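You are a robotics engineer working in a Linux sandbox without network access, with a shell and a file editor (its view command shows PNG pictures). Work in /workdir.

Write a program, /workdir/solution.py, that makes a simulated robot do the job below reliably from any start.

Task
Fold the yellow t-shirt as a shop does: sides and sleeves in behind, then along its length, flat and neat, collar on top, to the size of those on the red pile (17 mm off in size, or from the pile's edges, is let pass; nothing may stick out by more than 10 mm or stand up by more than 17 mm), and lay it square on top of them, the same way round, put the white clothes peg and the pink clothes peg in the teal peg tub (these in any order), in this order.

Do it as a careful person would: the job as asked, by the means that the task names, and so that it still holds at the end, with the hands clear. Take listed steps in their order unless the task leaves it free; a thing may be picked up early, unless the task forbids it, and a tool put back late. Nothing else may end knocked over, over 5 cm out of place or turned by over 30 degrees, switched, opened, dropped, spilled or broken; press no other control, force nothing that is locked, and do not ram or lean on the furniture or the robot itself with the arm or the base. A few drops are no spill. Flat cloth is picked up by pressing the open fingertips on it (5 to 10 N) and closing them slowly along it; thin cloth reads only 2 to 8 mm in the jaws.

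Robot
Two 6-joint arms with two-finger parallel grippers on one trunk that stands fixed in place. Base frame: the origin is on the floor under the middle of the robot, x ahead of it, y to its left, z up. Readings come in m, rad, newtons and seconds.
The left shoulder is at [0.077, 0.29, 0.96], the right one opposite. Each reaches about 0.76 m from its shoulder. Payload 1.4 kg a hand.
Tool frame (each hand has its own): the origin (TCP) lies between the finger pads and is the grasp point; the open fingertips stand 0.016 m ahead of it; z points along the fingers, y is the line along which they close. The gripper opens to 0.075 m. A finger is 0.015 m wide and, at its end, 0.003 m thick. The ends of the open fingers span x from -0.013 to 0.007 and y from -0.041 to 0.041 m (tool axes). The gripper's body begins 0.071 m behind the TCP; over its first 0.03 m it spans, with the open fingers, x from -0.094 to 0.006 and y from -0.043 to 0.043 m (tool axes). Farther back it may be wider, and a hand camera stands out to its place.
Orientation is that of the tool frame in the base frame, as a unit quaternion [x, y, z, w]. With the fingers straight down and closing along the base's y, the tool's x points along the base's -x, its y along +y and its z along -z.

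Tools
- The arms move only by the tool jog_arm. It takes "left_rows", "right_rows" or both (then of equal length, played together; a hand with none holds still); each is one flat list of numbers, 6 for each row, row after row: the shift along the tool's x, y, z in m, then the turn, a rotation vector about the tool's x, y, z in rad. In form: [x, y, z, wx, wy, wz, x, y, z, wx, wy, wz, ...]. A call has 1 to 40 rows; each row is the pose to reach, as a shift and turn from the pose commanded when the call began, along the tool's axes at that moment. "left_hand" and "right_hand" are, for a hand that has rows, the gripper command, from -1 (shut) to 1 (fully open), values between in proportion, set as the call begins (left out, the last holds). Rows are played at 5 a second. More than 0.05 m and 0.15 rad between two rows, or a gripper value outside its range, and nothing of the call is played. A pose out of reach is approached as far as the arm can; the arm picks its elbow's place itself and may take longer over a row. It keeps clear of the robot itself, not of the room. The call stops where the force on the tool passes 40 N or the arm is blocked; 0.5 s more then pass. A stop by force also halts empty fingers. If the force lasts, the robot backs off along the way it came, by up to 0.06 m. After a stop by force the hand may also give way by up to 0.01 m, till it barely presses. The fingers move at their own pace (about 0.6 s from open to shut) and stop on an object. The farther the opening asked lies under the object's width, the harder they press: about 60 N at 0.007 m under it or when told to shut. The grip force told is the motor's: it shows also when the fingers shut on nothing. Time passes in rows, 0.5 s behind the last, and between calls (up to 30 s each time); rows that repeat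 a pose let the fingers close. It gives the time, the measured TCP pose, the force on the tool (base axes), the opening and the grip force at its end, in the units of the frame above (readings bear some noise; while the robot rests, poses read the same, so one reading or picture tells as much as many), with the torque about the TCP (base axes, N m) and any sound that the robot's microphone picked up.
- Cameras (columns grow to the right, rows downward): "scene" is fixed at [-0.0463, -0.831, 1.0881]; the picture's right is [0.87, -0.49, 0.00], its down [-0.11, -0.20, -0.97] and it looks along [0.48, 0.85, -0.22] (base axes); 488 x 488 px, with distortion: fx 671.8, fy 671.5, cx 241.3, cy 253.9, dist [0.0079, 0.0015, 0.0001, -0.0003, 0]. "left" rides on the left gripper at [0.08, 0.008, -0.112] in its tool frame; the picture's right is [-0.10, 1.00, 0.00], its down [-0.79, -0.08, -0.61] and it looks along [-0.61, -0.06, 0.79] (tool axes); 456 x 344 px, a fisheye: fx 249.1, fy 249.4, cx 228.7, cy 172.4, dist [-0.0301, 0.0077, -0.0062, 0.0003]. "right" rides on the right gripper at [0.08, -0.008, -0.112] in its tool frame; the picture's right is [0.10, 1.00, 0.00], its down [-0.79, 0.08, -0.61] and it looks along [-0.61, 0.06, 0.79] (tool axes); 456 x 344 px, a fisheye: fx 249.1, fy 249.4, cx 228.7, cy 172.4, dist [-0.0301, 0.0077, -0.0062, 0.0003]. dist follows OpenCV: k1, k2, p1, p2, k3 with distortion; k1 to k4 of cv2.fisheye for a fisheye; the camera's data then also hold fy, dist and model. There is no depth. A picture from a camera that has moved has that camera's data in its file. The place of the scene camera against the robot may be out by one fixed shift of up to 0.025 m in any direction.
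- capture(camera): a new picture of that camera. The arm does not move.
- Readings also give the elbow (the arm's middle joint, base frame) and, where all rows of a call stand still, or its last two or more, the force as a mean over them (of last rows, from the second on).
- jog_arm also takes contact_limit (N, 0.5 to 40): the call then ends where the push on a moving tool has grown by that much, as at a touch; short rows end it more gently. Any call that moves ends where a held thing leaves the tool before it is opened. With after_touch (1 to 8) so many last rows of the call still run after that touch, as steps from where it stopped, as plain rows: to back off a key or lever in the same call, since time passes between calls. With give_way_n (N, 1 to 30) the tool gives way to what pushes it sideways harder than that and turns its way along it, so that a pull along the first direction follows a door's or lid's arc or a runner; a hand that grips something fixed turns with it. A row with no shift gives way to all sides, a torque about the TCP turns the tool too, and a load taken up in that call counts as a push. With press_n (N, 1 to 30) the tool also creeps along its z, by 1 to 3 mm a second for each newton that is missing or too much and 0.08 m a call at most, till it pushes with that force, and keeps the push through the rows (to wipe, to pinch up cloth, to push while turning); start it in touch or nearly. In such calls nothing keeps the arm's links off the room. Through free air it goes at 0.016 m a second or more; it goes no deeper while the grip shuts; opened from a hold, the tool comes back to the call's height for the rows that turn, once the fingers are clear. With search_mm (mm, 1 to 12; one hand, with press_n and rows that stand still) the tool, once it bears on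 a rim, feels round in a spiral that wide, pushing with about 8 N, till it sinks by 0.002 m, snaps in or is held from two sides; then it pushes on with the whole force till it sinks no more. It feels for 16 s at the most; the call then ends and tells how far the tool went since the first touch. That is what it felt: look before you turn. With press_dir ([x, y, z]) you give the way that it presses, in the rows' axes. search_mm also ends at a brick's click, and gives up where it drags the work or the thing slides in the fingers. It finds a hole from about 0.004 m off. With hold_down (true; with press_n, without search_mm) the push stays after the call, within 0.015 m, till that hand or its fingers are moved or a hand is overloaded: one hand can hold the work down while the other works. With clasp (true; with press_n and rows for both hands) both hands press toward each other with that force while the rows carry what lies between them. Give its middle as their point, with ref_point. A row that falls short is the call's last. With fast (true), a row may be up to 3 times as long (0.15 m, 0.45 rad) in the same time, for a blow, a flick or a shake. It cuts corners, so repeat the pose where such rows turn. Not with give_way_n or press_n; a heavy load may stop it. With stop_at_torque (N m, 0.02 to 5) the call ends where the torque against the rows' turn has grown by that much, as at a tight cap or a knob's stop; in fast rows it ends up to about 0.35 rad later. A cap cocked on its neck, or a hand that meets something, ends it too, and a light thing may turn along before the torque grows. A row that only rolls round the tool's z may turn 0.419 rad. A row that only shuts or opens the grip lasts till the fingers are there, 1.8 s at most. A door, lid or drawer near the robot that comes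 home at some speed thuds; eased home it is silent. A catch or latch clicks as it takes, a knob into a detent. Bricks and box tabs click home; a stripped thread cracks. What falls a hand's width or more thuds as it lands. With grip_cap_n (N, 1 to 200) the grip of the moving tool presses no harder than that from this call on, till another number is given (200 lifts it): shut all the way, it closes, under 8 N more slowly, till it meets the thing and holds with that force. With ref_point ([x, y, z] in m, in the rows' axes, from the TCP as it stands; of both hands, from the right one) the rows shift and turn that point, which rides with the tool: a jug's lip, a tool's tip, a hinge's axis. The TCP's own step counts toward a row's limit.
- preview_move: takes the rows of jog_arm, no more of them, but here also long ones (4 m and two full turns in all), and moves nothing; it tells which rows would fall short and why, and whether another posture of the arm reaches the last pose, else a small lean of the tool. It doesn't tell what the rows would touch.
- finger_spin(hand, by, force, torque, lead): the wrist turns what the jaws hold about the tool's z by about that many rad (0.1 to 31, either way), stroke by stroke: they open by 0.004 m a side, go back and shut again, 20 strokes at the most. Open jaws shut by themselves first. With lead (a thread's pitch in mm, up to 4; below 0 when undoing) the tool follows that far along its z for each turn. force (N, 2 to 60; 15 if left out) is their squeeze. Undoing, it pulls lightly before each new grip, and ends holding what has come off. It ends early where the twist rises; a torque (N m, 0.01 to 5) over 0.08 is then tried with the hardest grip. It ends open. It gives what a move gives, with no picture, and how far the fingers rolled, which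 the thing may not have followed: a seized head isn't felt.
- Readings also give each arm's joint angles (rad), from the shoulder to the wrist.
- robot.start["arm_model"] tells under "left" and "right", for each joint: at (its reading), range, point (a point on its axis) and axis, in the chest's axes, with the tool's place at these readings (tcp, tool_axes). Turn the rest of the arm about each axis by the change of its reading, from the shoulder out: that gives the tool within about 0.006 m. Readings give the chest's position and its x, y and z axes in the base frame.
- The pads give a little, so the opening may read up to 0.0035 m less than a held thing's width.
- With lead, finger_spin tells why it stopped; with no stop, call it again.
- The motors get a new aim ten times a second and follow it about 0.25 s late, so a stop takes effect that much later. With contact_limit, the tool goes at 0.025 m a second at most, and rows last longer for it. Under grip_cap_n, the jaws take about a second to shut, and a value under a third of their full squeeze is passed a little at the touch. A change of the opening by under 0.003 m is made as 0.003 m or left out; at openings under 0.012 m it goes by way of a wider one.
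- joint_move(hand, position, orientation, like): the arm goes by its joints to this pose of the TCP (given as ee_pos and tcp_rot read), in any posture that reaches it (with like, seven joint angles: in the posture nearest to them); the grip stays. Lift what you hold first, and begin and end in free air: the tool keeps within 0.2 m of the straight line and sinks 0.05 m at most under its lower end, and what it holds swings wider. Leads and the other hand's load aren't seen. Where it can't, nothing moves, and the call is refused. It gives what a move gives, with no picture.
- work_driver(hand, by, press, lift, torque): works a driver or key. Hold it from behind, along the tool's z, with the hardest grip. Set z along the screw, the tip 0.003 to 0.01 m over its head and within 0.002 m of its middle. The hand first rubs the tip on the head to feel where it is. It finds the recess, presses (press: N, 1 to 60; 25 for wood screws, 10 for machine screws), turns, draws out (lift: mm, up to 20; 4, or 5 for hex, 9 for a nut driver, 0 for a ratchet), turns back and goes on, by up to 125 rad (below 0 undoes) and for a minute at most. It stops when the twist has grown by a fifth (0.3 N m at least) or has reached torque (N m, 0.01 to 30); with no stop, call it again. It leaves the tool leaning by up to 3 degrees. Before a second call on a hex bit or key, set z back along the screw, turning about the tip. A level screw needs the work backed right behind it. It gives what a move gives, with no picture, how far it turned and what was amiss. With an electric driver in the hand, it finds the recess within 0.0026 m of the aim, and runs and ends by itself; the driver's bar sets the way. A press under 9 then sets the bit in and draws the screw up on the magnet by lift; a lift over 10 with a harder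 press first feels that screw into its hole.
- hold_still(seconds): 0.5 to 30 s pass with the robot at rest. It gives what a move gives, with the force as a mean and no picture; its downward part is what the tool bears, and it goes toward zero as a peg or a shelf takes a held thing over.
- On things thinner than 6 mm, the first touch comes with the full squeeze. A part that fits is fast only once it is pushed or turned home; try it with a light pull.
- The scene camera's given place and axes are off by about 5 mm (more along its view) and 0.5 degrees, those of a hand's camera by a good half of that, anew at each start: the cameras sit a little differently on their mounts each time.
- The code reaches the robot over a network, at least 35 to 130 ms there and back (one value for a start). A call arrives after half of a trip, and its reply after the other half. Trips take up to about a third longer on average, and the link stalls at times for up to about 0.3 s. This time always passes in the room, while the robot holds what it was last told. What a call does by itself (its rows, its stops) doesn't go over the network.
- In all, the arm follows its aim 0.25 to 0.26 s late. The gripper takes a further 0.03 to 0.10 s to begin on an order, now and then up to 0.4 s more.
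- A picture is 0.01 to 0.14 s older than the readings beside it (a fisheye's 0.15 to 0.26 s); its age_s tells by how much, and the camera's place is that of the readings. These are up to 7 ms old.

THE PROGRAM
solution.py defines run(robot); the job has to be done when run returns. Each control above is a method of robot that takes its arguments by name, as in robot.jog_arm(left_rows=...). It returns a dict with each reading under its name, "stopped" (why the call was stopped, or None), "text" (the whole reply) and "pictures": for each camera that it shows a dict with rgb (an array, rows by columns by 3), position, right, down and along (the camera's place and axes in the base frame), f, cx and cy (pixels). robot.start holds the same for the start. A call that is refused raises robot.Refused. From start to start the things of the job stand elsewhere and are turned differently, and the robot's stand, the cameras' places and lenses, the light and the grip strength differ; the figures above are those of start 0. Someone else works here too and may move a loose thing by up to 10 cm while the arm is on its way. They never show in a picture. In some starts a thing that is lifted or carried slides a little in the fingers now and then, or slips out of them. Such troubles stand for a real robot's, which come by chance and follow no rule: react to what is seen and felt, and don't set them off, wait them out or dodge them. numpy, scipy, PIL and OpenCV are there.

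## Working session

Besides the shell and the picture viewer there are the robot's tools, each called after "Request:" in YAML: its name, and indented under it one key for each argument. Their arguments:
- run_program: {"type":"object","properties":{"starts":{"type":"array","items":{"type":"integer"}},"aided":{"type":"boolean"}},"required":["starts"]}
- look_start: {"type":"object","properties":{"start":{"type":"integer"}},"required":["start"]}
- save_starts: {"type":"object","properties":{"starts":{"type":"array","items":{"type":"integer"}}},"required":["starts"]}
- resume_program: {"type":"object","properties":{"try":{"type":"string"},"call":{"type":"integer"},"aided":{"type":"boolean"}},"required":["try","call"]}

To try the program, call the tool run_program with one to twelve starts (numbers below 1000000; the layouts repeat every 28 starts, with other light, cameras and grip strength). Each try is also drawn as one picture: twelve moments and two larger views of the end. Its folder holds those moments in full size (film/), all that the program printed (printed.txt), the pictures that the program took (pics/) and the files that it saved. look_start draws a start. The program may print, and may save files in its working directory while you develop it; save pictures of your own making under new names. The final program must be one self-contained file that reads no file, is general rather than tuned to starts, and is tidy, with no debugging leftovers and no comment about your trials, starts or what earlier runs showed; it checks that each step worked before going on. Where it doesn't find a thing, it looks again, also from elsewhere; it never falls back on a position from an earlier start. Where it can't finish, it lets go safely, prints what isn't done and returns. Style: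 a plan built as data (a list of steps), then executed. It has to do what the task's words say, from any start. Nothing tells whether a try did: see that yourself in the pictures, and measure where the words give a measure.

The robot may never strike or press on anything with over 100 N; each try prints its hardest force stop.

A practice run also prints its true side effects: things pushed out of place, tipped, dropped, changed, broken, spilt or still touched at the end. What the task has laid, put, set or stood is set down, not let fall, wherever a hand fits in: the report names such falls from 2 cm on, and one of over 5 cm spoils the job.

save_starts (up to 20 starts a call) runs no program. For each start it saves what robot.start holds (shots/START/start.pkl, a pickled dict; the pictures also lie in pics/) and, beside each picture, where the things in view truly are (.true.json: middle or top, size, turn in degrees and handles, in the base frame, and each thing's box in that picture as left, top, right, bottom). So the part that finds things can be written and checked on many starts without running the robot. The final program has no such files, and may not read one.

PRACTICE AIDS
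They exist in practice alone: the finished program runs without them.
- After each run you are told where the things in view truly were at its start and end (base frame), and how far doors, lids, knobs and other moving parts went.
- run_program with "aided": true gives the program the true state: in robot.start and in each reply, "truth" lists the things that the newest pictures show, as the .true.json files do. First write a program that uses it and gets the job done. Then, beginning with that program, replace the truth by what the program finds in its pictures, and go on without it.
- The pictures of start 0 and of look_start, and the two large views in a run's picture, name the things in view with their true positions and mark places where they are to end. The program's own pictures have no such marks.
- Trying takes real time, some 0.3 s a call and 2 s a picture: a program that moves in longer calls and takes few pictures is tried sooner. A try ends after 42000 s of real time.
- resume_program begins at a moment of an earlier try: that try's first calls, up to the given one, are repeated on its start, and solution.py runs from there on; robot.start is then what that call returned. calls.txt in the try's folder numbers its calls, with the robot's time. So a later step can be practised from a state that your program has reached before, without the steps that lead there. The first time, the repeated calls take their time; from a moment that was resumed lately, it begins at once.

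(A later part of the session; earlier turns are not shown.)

View /workdir/pics/tmp.png

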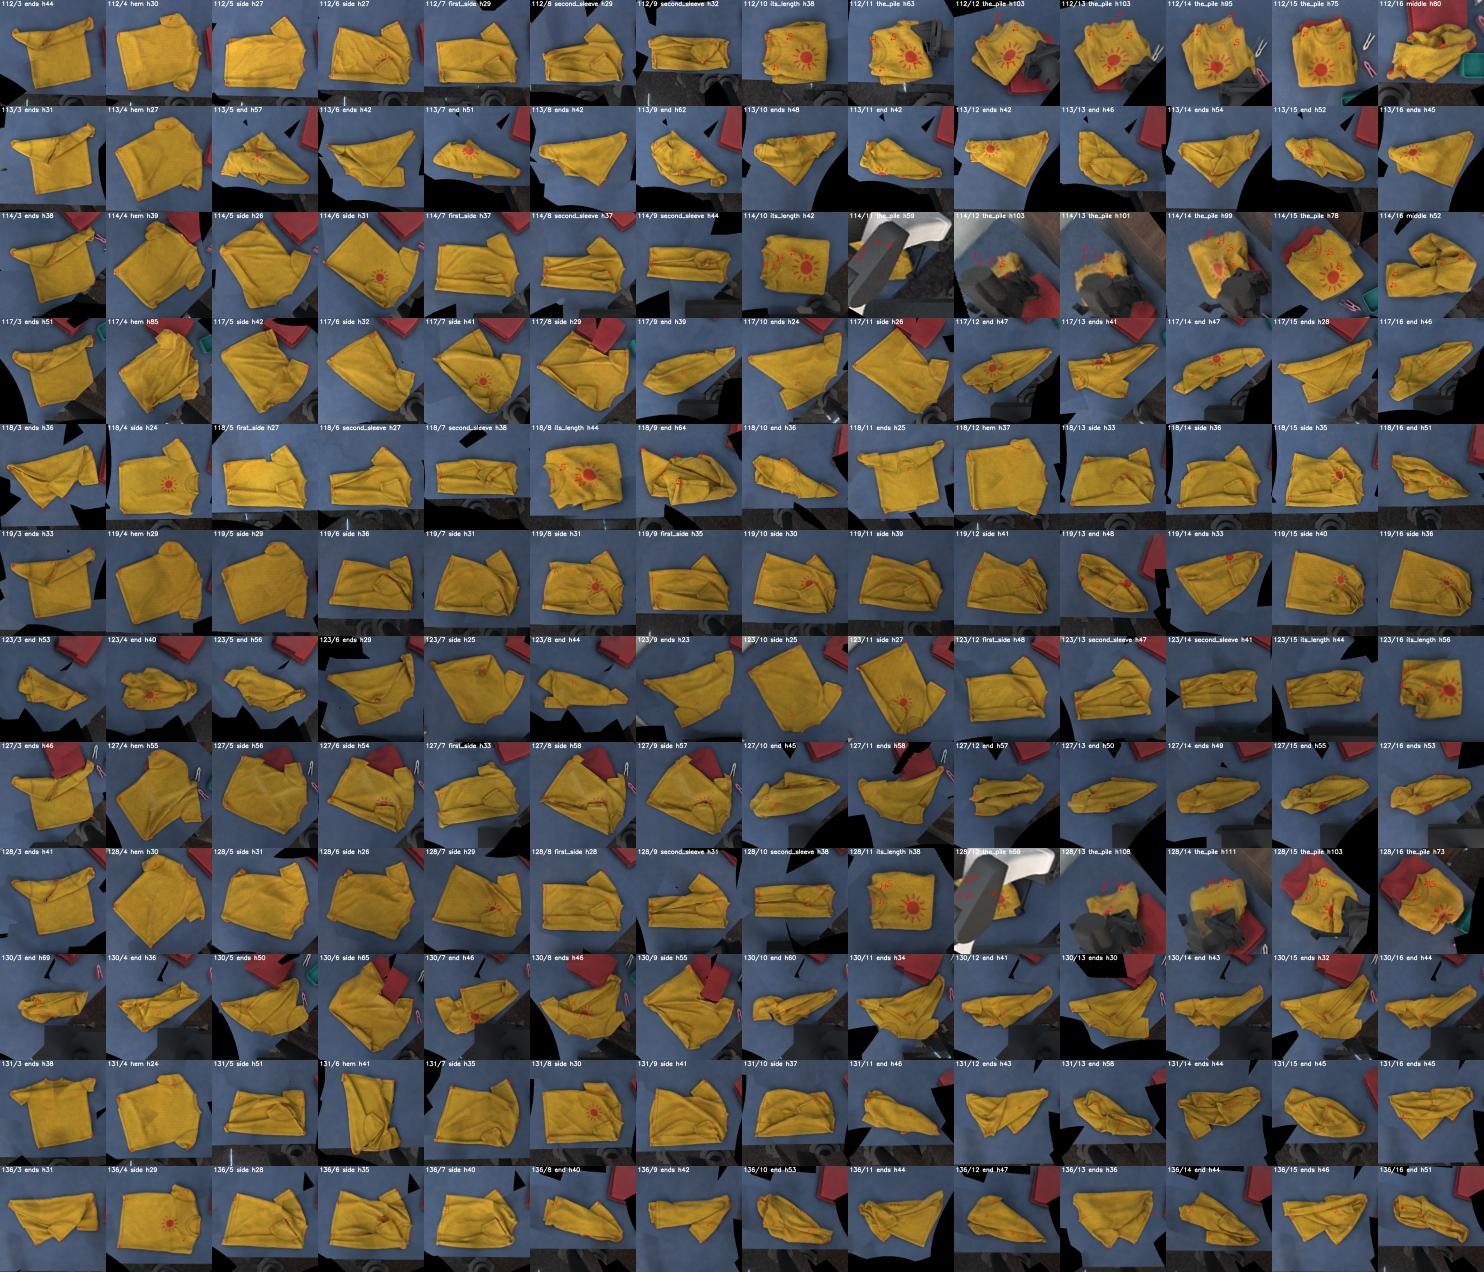

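```bash
cd /workdir; wc -l src/*.py; ls runs | tail -15
```

```text
  228 src/a_geometry.py
  140 src/b_camera.py
  188 src/c_motion.py
  188 src/d_survey.py
  201 src/e_planner.py
  126 src/f_shapes.py
  122 src/g_scene.py
  106 src/h_hands.py
  100 src/i_sight.py
  179 src/j_spread.py
  127 src/k_fold.py
  105 src/l_stack.py
  105 src/m_pegs.py
   56 src/y_plan.py
 1971 total
045_start94
045_start95
045_start97
046_start112
046_start113
046_start114
046_start117
046_start118
046_start119
046_start123
046_start127
046_start128
046_start130
046_start131
046_start136
```

```bash
cd /workdir; grep -E "seen|haul|RESULT|truth|packet|strip" runs/046_start{112,114}/log.txt | cut -c1-260 | head -70
```

```text
runs/046_start112/log.txt:[93|102|c92]   packet [0.182, 0.226] [0.589, -0.128] 4.808
runs/046_start112/log.txt:[1072|357|c238]   strip [[-136, -143, -147, -192, -231, -184], [89, 87, 90, 90, 89, 86]] 0.4241 collar [0.008, 0.408] hem [-0.128, -0.009] tip [-0.231, 0.297] [0.432, 0.454] 3.1476
runs/046_start112/log.txt:[1072|357|c238]   strip [[-135, -143, -147, -192, -230, -184], [88, 87, 89, 90, 89, 86]] 0.4245 collar [0.008, 0.408] hem [-0.127, -0.009] tip [-0.23, 0.298] [0.432, 0.454] 3.1492
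runs/046_start112/log.txt:[1154|379|c253]   strip [[-85, -96, -108, -187, -223, -174], [85, 88, 91, 91, 92, 84]] 0.4183 collar [-0.004, 0.406] hem [-0.062, -0.013] tip [-0.223, 0.283] [0.436, 0.453] 3.1442
runs/046_start112/log.txt:[1254|402|c268]   strip [[-92, -90, -87, -84, -86, -83], [86, 87, 91, 90, 87, 79]] 0.4205 collar [-0.009, 0.405] hem [-0.066, -0.016] tip [-0.083, 0.359] [0.437, 0.455] 3.1253
runs/046_start112/log.txt:[1255|402|c268]   strip [[-92, -90, -87, -84, -85, -83], [86, 88, 91, 90, 88, 79]] 0.4205 collar [-0.01, 0.405] hem [-0.067, -0.016] tip [-0.083, 0.364] [0.437, 0.454] 3.1243
runs/046_start112/log.txt:[1436|428|c284]   truth [[-330, -225], [-319, -27], [-524, -49], [-509, -221], [-518, -96], [-412, -125]]
runs/046_start112/log.txt:[1436|428|c284]   packet [0.207, 0.215] [0.431, 0.278] 6.3162
runs/046_start112/log.txt:[1443|436|c291]   packet [0.182, 0.226] [0.589, -0.128] 4.8051
runs/046_start112/log.txt:[1444|436|c291]   packet [0.207, 0.215] [0.431, 0.278] 6.3156
runs/046_start112/log.txt:[1446|439|c292]   haul r -0.1 cost 3.1 from [-387, -42] 1.5 tw [-0.0, -0.07] expect [0, 0] 0.001 end [74, -28] 0.001
runs/046_start112/log.txt:[1535|450|c300]   truth [[-327, -211], [-363, -31], [-532, -52], [-507, -223], [-524, -99], [-424, -123]]
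runs/046_start112/log.txt:[1535|450|c300]   packet [0.192, 0.189] [0.425, 0.294] 6.4742
runs/046_start112/log.txt:[1535|450|c300]   seen [-436, -118] 1.654 hold [71, -55] hand [-387, -42] 1.389
runs/046_start112/log.txt:[1535|450|c300]   haul r -0.26 cost 2.8 from [-387, -42] 1.65 tw [0.0, -0.04] expect [-73, 59] 0.549 end [71, -55] 0.001
runs/046_start112/log.txt:[1705|460|c304]   truth [[37, 29], [-107, 174], [-222, 43], [-101, -80], [-118, 133], [-87, 43]]
runs/046_start112/log.txt:[1705|460|c304]   packet [0.204, 0.162] [0.625, -0.024] 5.57
runs/046_start112/log.txt:[1705|460|c304]   seen [-99, 47] 0.75 hold [86, -77] hand [16, 49] 0.317
runs/046_start112/log.txt:[1705|460|c304]   haul r -0.26 cost 2.2 from [16, 49] 0.75 tw [-0.18, -0.07] expect [-6, 16] 0.238 end [72, -56] 0.003
runs/046_start112/log.txt:[1778|464|c308]   truth [[93, -42], [3, 146], [-156, 55], [-83, -101], [-28, 114], [-26, 13]]
runs/046_start112/log.txt:[1778|464|c308]   packet [0.219, 0.191] [0.619, -0.096] 5.2261
runs/046_start112/log.txt:[1778|464|c308]   seen [-28, 34] 0.406 hold [75, -92] hand [76, -21] -0.013
runs/046_start112/log.txt:[1778|464|c308]   haul r -0.26 cost 3.9 from [76, -21] 0.41 tw [-0.16, 0.17] expect [-3, 8] 0.028 end [77, -89] -0.006
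runs/046_start112/log.txt:[1869|469|c314]   truth [[91, -104], [39, 107], [-133, 38], [-93, -133], [0, 67], [-17, -32]]
runs/046_start112/log.txt:[1869|469|c314]   packet [0.212, 0.209] [0.573, -0.114] 4.9702
runs/046_start112/log.txt:[1869|469|c314]   seen [-15, -14] 0.15 hold [78, -79] hand [74, -81] -0.09
runs/046_start112/log.txt:[1869|469|c314]   haul r -0.26 cost 33.3 from [74, -81] 0.15 tw [0.02, -0.26] expect [-9, -21] 0.035 end [72, -97] 0.035
runs/046_start112/log.txt:[1930|483|c325]   truth [[90, -125], [54, 97], [-118, 47], [-96, -134], [11, 59], [-12, -39]]
runs/046_start112/log.txt:[1930|483|c325]   packet [0.207, 0.213] [0.568, -0.129] 4.8071
runs/046_start112/log.txt:[1930|483|c325]   RESULT [207, 213] [-1, -21] -0.013 over r,c,l,f [11, -23, 12, 18]
runs/046_start114/log.txt:[89|95|c92]   packet [0.189, 0.221] [0.696, 0.224] 5.4608
runs/046_start114/log.txt:[1248|358|c244]   strip [[-163, -164, -164, -203, -242, -215], [87, 89, 90, 89, 87, 93]] 0.4372 collar [0.013, 0.416] hem [-0.148, 0.001] tip [-0.245, 0.33] [0.35, 0.637] 3.0643
runs/046_start114/log.txt:[1249|358|c244]   strip [[-163, -164, -164, -203, -243, -215], [87, 89, 90, 89, 88, 92]] 0.4368 collar [0.013, 0.416] hem [-0.148, 0.001] tip [-0.245, 0.33] [0.35, 0.637] 3.064
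runs/046_start114/log.txt:[1332|380|c259]   strip [[-74, -77, -84, -165, -201, -154], [87, 90, 90, 89, 88, 93]] 0.4366 collar [0.011, 0.418] hem [-0.069, 0.0] tip [-0.201, 0.293] [0.352, 0.639] 3.06
runs/046_start114/log.txt:[1430|402|c274]   strip [[-82, -83, -89, -89, -85, -83], [82, 85, 87, 87, 86, 90]] 0.437 collar [0.009, 0.417] hem [-0.075, 0.001] tip [-0.082, 0.371] [0.346, 0.64] 3.0791
runs/046_start114/log.txt:[1430|402|c274]   strip [[-81, -84, -89, -89, -86, -83], [82, 85, 87, 87, 86, 90]] 0.4363 collar [0.009, 0.417] hem [-0.075, 0.001] tip [-0.083, 0.367] [0.346, 0.64] 3.0791
runs/046_start114/log.txt:[1624|430|c289]   truth [[-198, -253], [-345, -106], [-454, -218], [-328, -372], [-410, -163], [-323, -240]]
runs/046_start114/log.txt:[1624|430|c289]   packet [0.186, 0.225] [0.301, 0.309] 6.1752
runs/046_start114/log.txt:[1628|435|c295]   packet [0.19, 0.22] [0.696, 0.224] 5.4594
runs/046_start114/log.txt:[1629|435|c295]   packet [0.186, 0.225] [0.301, 0.309] 6.1777
runs/046_start114/log.txt:[1630|438|c296]   haul l -0.35 cost 9.9 from [-264, -213] 0.71 tw [-0.0, -0.52] expect [0, -1] 0.004 end [63, -33] 0.004
runs/046_start114/log.txt:[1729|449|c304]   truth [[-220, -233], [-368, -100], [-462, -226], [-314, -360], [-427, -166], [-334, -230]]
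runs/046_start114/log.txt:[1729|449|c304]   packet [0.056, 0.066] [0.253, 0.246] 6.3569
runs/046_start114/log.txt:[1729|449|c304]   seen [-320, -308] 0.889 hold [109, 16] hand [-264, -213] 0.436
runs/046_start114/log.txt:[1729|449|c304]   haul l -0.46 cost 12.8 from [-264, -213] 0.89 tw [0.0, -0.6] expect [-67, 50] 0.422 end [108, 15] 0.003
runs/046_start114/log.txt:[1975|462|c309]   truth [[60, 241], [-116, 249], [-118, 54], [28, 58], [-35, 256], [-31, 147]]
runs/046_start114/log.txt:[1975|462|c309]   packet [0.055, 0.062] [0.83, 0.319] 5.7766
runs/046_start114/log.txt:[1975|462|c309]   seen [22, 163] 0.308 hold [-13, -53] hand [26, 109] -0.64
runs/046_start114/log.txt:[1975|462|c309]   haul l -0.46 cost 2.3 from [26, 109] 0.31 tw [-0.5, -0.17] expect [-28, 17] -0.023 end [108, 15] -0.007
runs/046_start114/log.txt:[2040|466|c313]   truth [[132, 161], [-42, 204], [-79, 20], [77, -17], [46, 193], [27, 91]]
runs/046_start114/log.txt:[2040|466|c313]   packet [0.061, 0.079] [0.823, 0.223] 5.3027
runs/046_start114/log.txt:[2040|466|c313]   seen [87, 92] -0.165 hold [4, -61] hand [81, 31] -0.706
runs/046_start114/log.txt:[2040|466|c313]   haul l -0.46 cost 616.4 from [81, 31] -0.17 tw [-0.1, 0.6] expect [69, 7] -0.553 end [49, -47] -0.492
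runs/046_start114/log.txt:[2125|470|c317]   truth [[123, 74], [-44, 149], [-106, -40], [45, -97], [41, 123], [5, 17]]
runs/046_start114/log.txt:[2125|470|c317]   packet [0.169, 0.137] [0.739, 0.241] 5.0425
runs/046_start114/log.txt:[2125|470|c317]   seen [17, 43] -0.426 hold [58, -71] hand [40, -46] -0.591
runs/046_start114/log.txt:[2125|470|c317]   haul l -0.46 cost 93.3 from [40, -46] -0.43 tw [0.28, 0.6] expect [18, -21] -0.173 end [64, -102] -0.173
runs/046_start114/log.txt:[2249|486|c328]   truth [[90, 42], [-95, 45], [-85, -130], [83, -154], [-4, 52], [3, -59]]
runs/046_start114/log.txt:[2249|486|c328]   packet [0.198, 0.211] [0.666, 0.188] 5.4454
runs/046_start114/log.txt:[2249|486|c328]   RESULT [198, 211] [6, -46] -0.023 over r,c,l,f [17, -51, 2, 43]
runs/046_start114/log.txt:[3629|760|c479]   strip [[-147, -159, -165, -219, -257, -214], [90, 89, 88, 87, 88, 90]] 0.4349 collar [-0.008, 0.419] hem [-0.142, -0.01] tip [-0.257, 0.316] [0.35, 0.652] 3.094
runs/046_start114/log.txt:[3629|760|c479]   strip [[-148, -159, -165, -219, -256, -215], [89, 89, 89, 87, 88, 90]] 0.4349 collar [-0.008, 0.419] hem [-0.142, -0.011] tip [-0.256, 0.317] [0.35, 0.652] 3.0943
runs/046_start114/log.txt:[3699|781|c494]   strip [[-70, -84, -94, -204, -209, -166], [91, 89, 87, 87, 87, 91]] 0.4277 collar [-0.009, 0.414] hem [-0.058, 0.0] tip [-0.219, 0.265] [0.351, 0.648] 3.0929
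runs/046_start114/log.txt:[3774|802|c509]   strip [[-78, -90, -94, -94, -89, -96], [85, 87, 87, 90, 95, 98]] 0.4286 collar [-0.0, 0.413] hem [-0.061, 0.003] tip [-0.096, 0.387] [0.343, 0.65] 3.1389
runs/046_start114/log.txt:[3774|802|c509]   strip [[-79, -90, -94, -93, -89, -96], [86, 86, 87, 90, 94, 98]] 0.429 collar [-0.0, 0.413] hem [-0.063, 0.005] tip [-0.096, 0.383] [0.343, 0.65] 3.1385
runs/046_start114/log.txt:[3930|830|c524]   truth [[-194, -207], [-336, -71], [-467, -208], [-336, -327], [-405, -125], [-328, -200]]
runs/046_start114/log.txt:[3930|830|c524]   packet [0.204, 0.22] [0.329, 0.34] 6.2283
runs/046_start114/log.txt:[3935|834|c530]   packet [0.19, 0.222] [0.698, 0.224] 5.4586
runs/046_start114/log.txt:[3935|834|c530]   packet [0.204, 0.22] [0.329, 0.34] 6.2292
runs/046_start114/log.txt:[3937|836|c531]   haul l -0.35 cost 9.2 from [-265, -160] 0.76 tw [-0.0, -0.51] expect [0, -1] 0.004 end [72, -30] 0.004
```

```bash
cd /workdir; cat src/f_shapes.py src/g_scene.py src/h_hands.py
```

```text
# ---------------------------------------------------------------- outlines and patterns

class Line:
    """Evenly spaced points along a line, with the normals to its right."""

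    def __init__(self, corners, step=0.004):
        corners = np.asarray(corners, float)
        along = np.r_[0, np.cumsum(norm(np.diff(corners, axis=0)))]
        marks = np.linspace(0, along[-1], max(int(along[-1] / step), 1) + 1)
        knots = np.array([np.interp(marks, along, column) for column in corners.T]).T
        self.points, self.normals = (knots[1:] + knots[:-1]) / 2, unit(np.diff(knots, axis=0))[:, ::-1] * [1, -1]

    def __add__(self, other):
        joined = copy.copy(self)
        joined.points, joined.normals = np.r_[self.points, other.points], np.r_[self.normals, other.normals]
        return joined

    def widened(self, by):
        return self.points + by * self.normals


class Frame:
    """Where a pattern lies on the table, or many such places at once."""

    def __init__(self, origin, turn):
        self.origin, self.turn = np.asarray(origin, float), turn
        self.across, self.up = self.axes = np.array([heading(turn).T, heading(turn + np.pi / 2).T])

    def __call__(self, *local):
        local = np.squeeze(local)
        return self.origin + local[..., :1] * self.across + local[..., 1:] * self.up

    def __getitem__(self, index):
        return Frame(self.origin[index], self.turn[index])

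    def local(self, places):
        return (places - self.origin) @ self.axes.T


class Outline:
    """The rim of the largest patch of a mask."""

    def __init__(self, mask, grid):
        contours = cv2.findContours(mask.astype(np.uint8), cv2.RETR_EXTERNAL, cv2.CHAIN_APPROX_NONE)[0]
        contour = max(contours, key=cv2.contourArea)
        self.grid, self.area = grid, cv2.contourArea(contour) * grid.cell**2
        self.mask = cv2.drawContours(np.zeros(mask.shape, np.uint8), [contour], 0, 1, -1)
        rim = ndimage.gaussian_filter1d(grid.places(contour[:, 0]), 0.002 / grid.cell, axis=0, mode="wrap")
        line = Line(np.r_[rim, rim[:1]], 0.002)
        self.normals = unit(ndimage.gaussian_filter1d(line.normals, 1.5, axis=0, mode="wrap"))
        self.points = line.points + self.normals * grid.cell / 2
        self.centre = centroid(self.points)
        self.tree = cKDTree(np.c_[self.points, 0.008 * self.normals])

    def misses(self, pattern, frame):
        """For each point of the placed pattern, how far off the rim is in place and direction, and its index."""
        return self.tree.query(np.c_[frame(pattern.points), 0.008 * pattern.normals @ frame.axes])

    def agreement(self, pattern, frame, tolerance=0.005):
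        return np.exp(-0.5 * (self.misses(pattern, frame)[0] / tolerance)**2).mean()

    def refine(self, pattern, frame, reach=0.015):
        for scale in np.geomspace(reach, 0.004, 8):
            misses, nearest = self.misses(pattern, frame)
            points, normals = frame(pattern.points), pattern.normals @ frame.axes
            pivot = points.mean(0)
            rows = np.c_[normals, (left_of((points - pivot).T).T * normals).sum(1)]
            weighted = rows.T / (1 + (misses / scale)**2)**2
            step = np.linalg.solve(weighted @ rows + np.diag([0.3, 0.3, 0.003]),
                                   weighted @ ((self.points[nearest] - points) * normals).sum(1))
            frame = Frame(pivot + step[:2] + rot_z(step[2])[:2, :2] @ (frame.origin - pivot), frame.turn + step[2])
        return frame

    def find(self, pattern, count=8):
        """The frames in which the pattern fits best, best first."""
        points, normals, peaks = self.points[::2], self.normals[::2], []
        pivot = pattern.points.mean(0)
        for turn in np.arange(0, 2 * np.pi, 0.1):
            frame = Frame((0, 0), turn)
            i, j = np.nonzero(normals @ (pattern.normals @ frame.axes).T > 0.95)
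            votes, xs, ys = np.histogram2d(*(points[i] - frame(pattern.points - pivot)[j] - self.centre).T,
                                           np.arange(-0.4, 0.4, 0.008))
            votes = cv2.GaussianBlur(votes, (0, 0), 1)
            x, y = np.unravel_index(votes.argmax(), votes.shape)
            peaks.append((votes.max(), Frame(self.centre + [xs[x] + 0.004, ys[y] + 0.004] - frame(pivot), turn)))
        frames = [self.refine(pattern, frame) for _, frame in sorted(peaks, key=lambda peak: -peak[0])[:count]]
        return sorted(frames, key=lambda frame: -self.agreement(pattern, frame))


def mirrored(corners):
    return [(-x, y) for x, y in corners[::-1]]


def both_sides(corners):
    return {1: Line(corners), -1: Line(mirrored(corners))}


# The flat shirt: x runs across it and y up from the middle of its hem.
HALF_BODY, ARMPIT, NECK_PEAK = 0.159, 0.258, (0.051, 0.437)
SHOULDER_END, CUFF = (0.137, 0.394), [(0.195, 0.240), (0.240, 0.311)]
HALF_COLLAR = [(0.075, 0.421), (0.060, 0.427), NECK_PEAK, (0.036, 0.429), (0.02, 0.425), (0.0, 0.423)]
COLLAR = Line(HALF_COLLAR + mirrored(HALF_COLLAR))
SLOPES = both_sides([SHOULDER_END, HALF_COLLAR[0]])
SLEEVES = both_sides([(HALF_BODY, ARMPIT), *CUFF, (0.21, 0.343), (0.173, 0.373), SHOULDER_END])
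SIDES = both_sides([(HALF_BODY, 0.0), (HALF_BODY, ARMPIT - 0.02)])
HEMS = both_sides([(0.0, 0.0), (HALF_BODY, 0.0)])
YOKE = COLLAR + SLOPES[1] + SLOPES[-1]
BODY = YOKE + SIDES[1] + SIDES[-1] + HEMS[1] + HEMS[-1]


class Packet:
    """The rectangle that a folded shirt fills, from its outline and roughly its turn."""

    def __init__(self, outline, turn):
        for _ in range(4):
            askew = wrap(angle_of(outline.normals.T) - turn, np.pi / 2)
            straight = (abs(askew) < 0.25) & (Frame(outline.centre, turn).local(outline.points)[:, 1] < 0.07)
            turn += askew[straight].sum() / (straight.sum() + 1)
        frame = Frame(outline.centre, turn)
        x, y = frame.local(outline.points).T
        left, right = (np.median(x[(abs(y) < 0.06) & (side * x > 0)]) for side in (-1, 1))
        fold, top = np.median(y[(abs(x) < 0.05) & (y < 0)]), (y[x < 0].max() + y[x > 0].max()) / 2
        self.frame = Frame(frame((left + right) / 2, (fold + top) / 2), turn)
        self.size, self.rim = np.array([right - left, top - fold]), outline.points


# ---------------------------------------------------------------- the things on the table

PEGS = ("white peg", "pink peg")
SIZES = {"white peg": (0.07, 0.021, 0.016), "pink peg": (0.07, 0.021, 0.016), "tub": (0.11, 0.075, 0.04)}
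FOLDED, PILE_HEIGHT = np.array([0.189, 0.229]), 0.042


def long_axis(outline):
    m = cv2.moments(np.float32(outline) * 1000)
    return np.arctan2(2 * m["mu11"], m["mu20"] - m["mu02"]) / 2


def shared_outline(views, grid, height, colour):
    """The outline, at this height, of what has the colour in every view that sees it."""
    mask, seen = True, False
    for view in views:
        image, quality = rectify(view, grid, height)
        mask, seen = mask & (colour(Colours(image)) | (quality <= 0)), seen | (quality > 0)
    mask = ndimage.binary_opening(mask & seen, iterations=2)
    if mask.sum() * grid.cell**2 < 0.002:
        raise Trouble("a thing is not where it was seen before")
    return Outline(mask, grid)


class Scene:
    """Where the things lie, and where the table is free."""

    def __init__(self, rig):
        self.rig, self.survey = rig, Survey(rig)
        self.things = {}
        self.pile = self.shirt = None
        self.shirt_views = []

    def explore(self):
        self.survey.run()
        self.map_table()
        self.find_pile()
        for name in SIZES:
            self.locate(name)

    def map_table(self):
        """Finds the shirt, and beyond it where the table's other things begin."""
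        grid = Grid((0.45, 0.25), 0.75, 0.01)
        places = grid.all_places()[self.survey.margin(grid.all_places()) > 0.03]
        counts = np.zeros((len(places), 3))
        for view in self.survey.views:
            colours = Colours(view.image())
            masks = np.dstack([view.clear(), colours.table, colours.shirt]) & view.clear()[..., None]
            at = np.clip(view.pixels(on_plane(places, 0.0)), 0, [455, 343]).astype(int)
            counts += masks[at[:, 1], at[:, 0]]
        seen, bare, yellow = counts.T
        shirt = (yellow > 0.5 * seen) & (yellow > 3)
        if not shirt.any():
            raise Trouble("the yellow shirt is not in sight")
        table = Frame(np.median(places[shirt], axis=0), self.survey.table[0])
        self.shirt = disc(table.origin, 0.17)
        along = table.local(places)[:, 1]
        taken = np.sort(np.r_[along[(bare < 0.3 * seen) & (along > 0.3) & (places[:, 0] > 0.22)], [0.7] * 9])
        self.things["others"] = Block(table(0.0, taken[8] + 0.49), table.turn, (1.0, 0.5), TABLE + 0.3)
        for arm, columns in self.rig.outlooks.items():
            clear = (self.things["others"].gap(bodies(arm.base, columns[0])[3]) - BALLS).min(1) > 0.02
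            self.rig.outlooks[arm] = [column[clear] for column in columns]

    def find_pile(self):
        place = self.survey.places["pile"]
        for arm in self.rig.by_distance(place):
            views = self.rig.look_round(arm, disc(place, 0.17), 3)
            outline = shared_outline(views, Grid(place, 0.2, 0.001), 0.025, lambda colours: colours.things["pile"])
            collar = outline.find(COLLAR)[0]
            if outline.agreement(COLLAR, collar, 0.003) > 0.75:
                self.pile = Frame(Packet(outline, collar.turn).frame.origin, collar.turn)
                self.things["pile"] = Block(self.pile.origin, collar.turn, FOLDED / 2, TABLE + PILE_HEIGHT)
                return
        raise Trouble("the collar of the red pile is not to be seen")

    def sightings(self, name, place):
        for radius in (0.07, 0.3):
            for arm in self.rig.by_distance(place):
                for view in self.rig.look_round(arm, disc(place, radius), 3):
                    outline = find_landmarks(view, Colours(view.image()), 0.6).get(name)
                    if outline is not None and self.on_table(centroid(outline)):
                        yield outline

    def locate(self, name):
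        """Looks for a peg or the tub, first where it last was, till it is seen from close by."""
        for _ in range(4):
            last = self.survey.places[name]
            outline = next(self.sightings(name, last), None)
            if outline is None:
                break
            place = self.survey.places[name] = centroid(outline)
            if norm(place - last) < 0.03:
                size = np.array(SIZES[name])
                self.things[name] = Block(place, long_axis(outline), size[:2] / 2, TABLE + size[2])
                return self.things[name]
        raise Trouble(f"the {name} is not to be seen")

    def on_table(self, places):
        return (self.survey.margin(places) > -0.02) & (self.things["others"].gap(places) > -0.02)

    def level(self, places):
        """The height of what lies under all of these places, or None at the pile's edge."""
        gaps = self.things["pile"].gap(np.array(places))
        return 0.0 if gaps.min() > 0.012 else PILE_HEIGHT if gaps.max() < -0.012 else None

    def blocks(self, *but):
        return [block for name, block in self.things.items() if name not in but]

    def gap(self, places, *but):
        return np.min([block.gap(places) for block in self.blocks(*but) + TRUNK[:1]], 0)

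    def room(self, places, *but):
        """How far these places are from the table's edges, the robot and the things."""
        return np.minimum(self.survey.margin(places), self.gap(places, *but))

    def spots(self, step, turns):
        """Frames all over the table."""
        places = Grid((0.45, 0.1), 0.65, step).all_places().reshape(-1, 2)
        places = places[self.on_table(places)]
        return Frame(np.repeat(places, len(turns), 0), np.tile(turns, len(places)))


# ---------------------------------------------------------------- taking hold and letting go

HOLDS_CLOTH = 0.0008
PINCH = Grasp(0.036, 7.0, HOLDS_CLOTH, 0.018, scoop=0.018, berth=0.028)


def worry(margin, scale=0.02):
    """A cost that is 1 with no margin left and fades as the margin grows."""
    return np.logaddexp(0, -margin / scale)**2 / np.log(2)**2


def station(place, height, closing, twist, lean=0.0, tilt=0.8):
    return (*place, height, closing, twist, lean, tilt)


def ways_through(stations, step):
    """Ways through stations (x, y, height, closing, twist, lean, tilt); all hands pass their n-th station together."""
    stations = {arm: np.array(rows, float) for arm, rows in stations.items()}
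    lengths = np.max([norm(np.diff(rows * [1, 1, 1, 0.06, 0, 0.08, 0], axis=0)) for rows in stations.values()], 0)
    along = np.r_[0, np.cumsum((lengths + 1e-6) / step)]
    marks = np.linspace(0, along[-1], int(np.ceil(along[-1])) + 1)
    ways = {}
    for arm, rows in stations.items():
        x, y, height, closing, twist, lean, tilt = (np.interp(marks, along, column) for column in rows.T)
        ways[arm] = Way(np.c_[x, y, TABLE + height], closing, twist, lean, tilt)
    return ways


class Hands:
    """Pinches, carries and lets go."""

    def __init__(self, rig, scene):
        self.rig, self.scene = rig, scene

    def plan(self, options, grasp=PINCH, but=None):
        """The course for the first of these sets of ways that the arms can follow, or None."""
        self.rig.rest(*self.rig.arms)
        for ways in options:
            course = Course(ways, self.scene.blocks(but), grasp)
            if course.sound and self.rig.allows(course.tracks):
                return course
        return None

    def take(self, course):
        """Sets the open fingertips down, presses and shuts them; True if each hand then holds enough."""
        rig, arms, grasp = self.rig, course.arms, course.grasp
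        self.scene.shirt_views = []
        slide = np.linspace(TOUCH_ROW, OPEN_ROW, 1 + round(grasp.slide / 0.008))
        descent = np.r_[TRANSIT_ROWS + 1:OPEN_ROW, TOUCH_ROW, slide]
        pushes = grasp.force * np.r_[np.zeros(len(HOVER_HEIGHTS)), 0.4, np.ones(len(slide))]
        press = 0.0 if grasp.slide else grasp.force
        if (rig.play(course.part(np.r_[:TRANSIT_ROWS + 1]), dict.fromkeys(arms, grasp.opening))
                and rig.play(course.part(descent), push=pushes)
                and rig.play(course.part([OPEN_ROW + 0.5]), dict.fromkeys(arms, grasp.opening / 2), press)
                and rig.play(course.part([HOLD_ROW] * 2), dict.fromkeys(arms, 0.0), press)
                and min(arm.width for arm in arms) >= grasp.least):
            for arm in arms:
                arm.holding = True
            return True
        self.let_go(arms, grasp.opening, grasp.slide)
        return False

    def advance(self, course, row):
        """Plays the course forward or backward to this row; False if the robot broke off."""
        rows = np.linspace(course.row, row, abs(row - course.row) + 1).round().astype(int)
        arrived = len(rows) == 1 or self.rig.play(course.part(rows[1:]))
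        off = sum(norm(track - arm.read) for arm, track in course.part(rows).items())
        course.row = row if arrived else rows[off.argmin()]
        return arrived

    def follow(self, course, row=-1):
        """Goes on along the course as long as all hands hold; True if they still do at this row."""
        for _ in range(3):
            arrived = self.advance(course, row % course.length)
            if min(arm.width for arm in course.arms) < HOLDS_CLOTH:
                break
            if arrived:
                return True
        return False

    def set_down(self, course):
        """Takes whatever is still held to the end of the course, and lets go there."""
        any(self.advance(course, course.length - 1) for _ in range(3))
        self.let_go(course.arms, course.grasp.release, course.grasp.slide)

    def let_go(self, arms, opening, slide=0.0):
        """Opens the fingers and draws them out, level by `slide`, along themselves, up and apart, till they are empty."""
        for _ in range(3):
            ways = {}
            for arm in arms:
                arm.holding, (p, tool) = False, arm.aimed_pose()
                level = p - np.outer(np.r_[0, 0, 0.015:slide:0.015], unit(tool[:, 2] * [1, 1, 0]))
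                away = level[-1] - np.outer([0.006, 0.02, 0.04, 0.05, 0.05], tool[:, 2]) * (0.4 if slide else 1.0)
                away += np.c_[np.zeros(5), np.multiply([0, 0, 0, 0.02, 0.06], arm.sign * (len(arms) - 1)),
                              [0, 0.002, 0.015, 0.05, 0.07]]
                ways[arm] = Way.like(np.r_[level, away], tool, np.r_[[0.001] * len(level), 0.002, 0.003, 0.005, 0.01, 0.015])
            self.rig.play(Course(ways, self.scene.blocks(*PEGS)).tracks, dict.fromkeys(arms, opening))
            for arm in arms:
                if not arm.in_step:
                    self.rig.recover(arm)
            self.rig.grip(dict.fromkeys(arms, 0.0), 2)
            arms, opening, slide = [arm for arm in arms if arm.width > HOLDS_CLOTH], 0.05, 0.0
            if not arms:
                return
```

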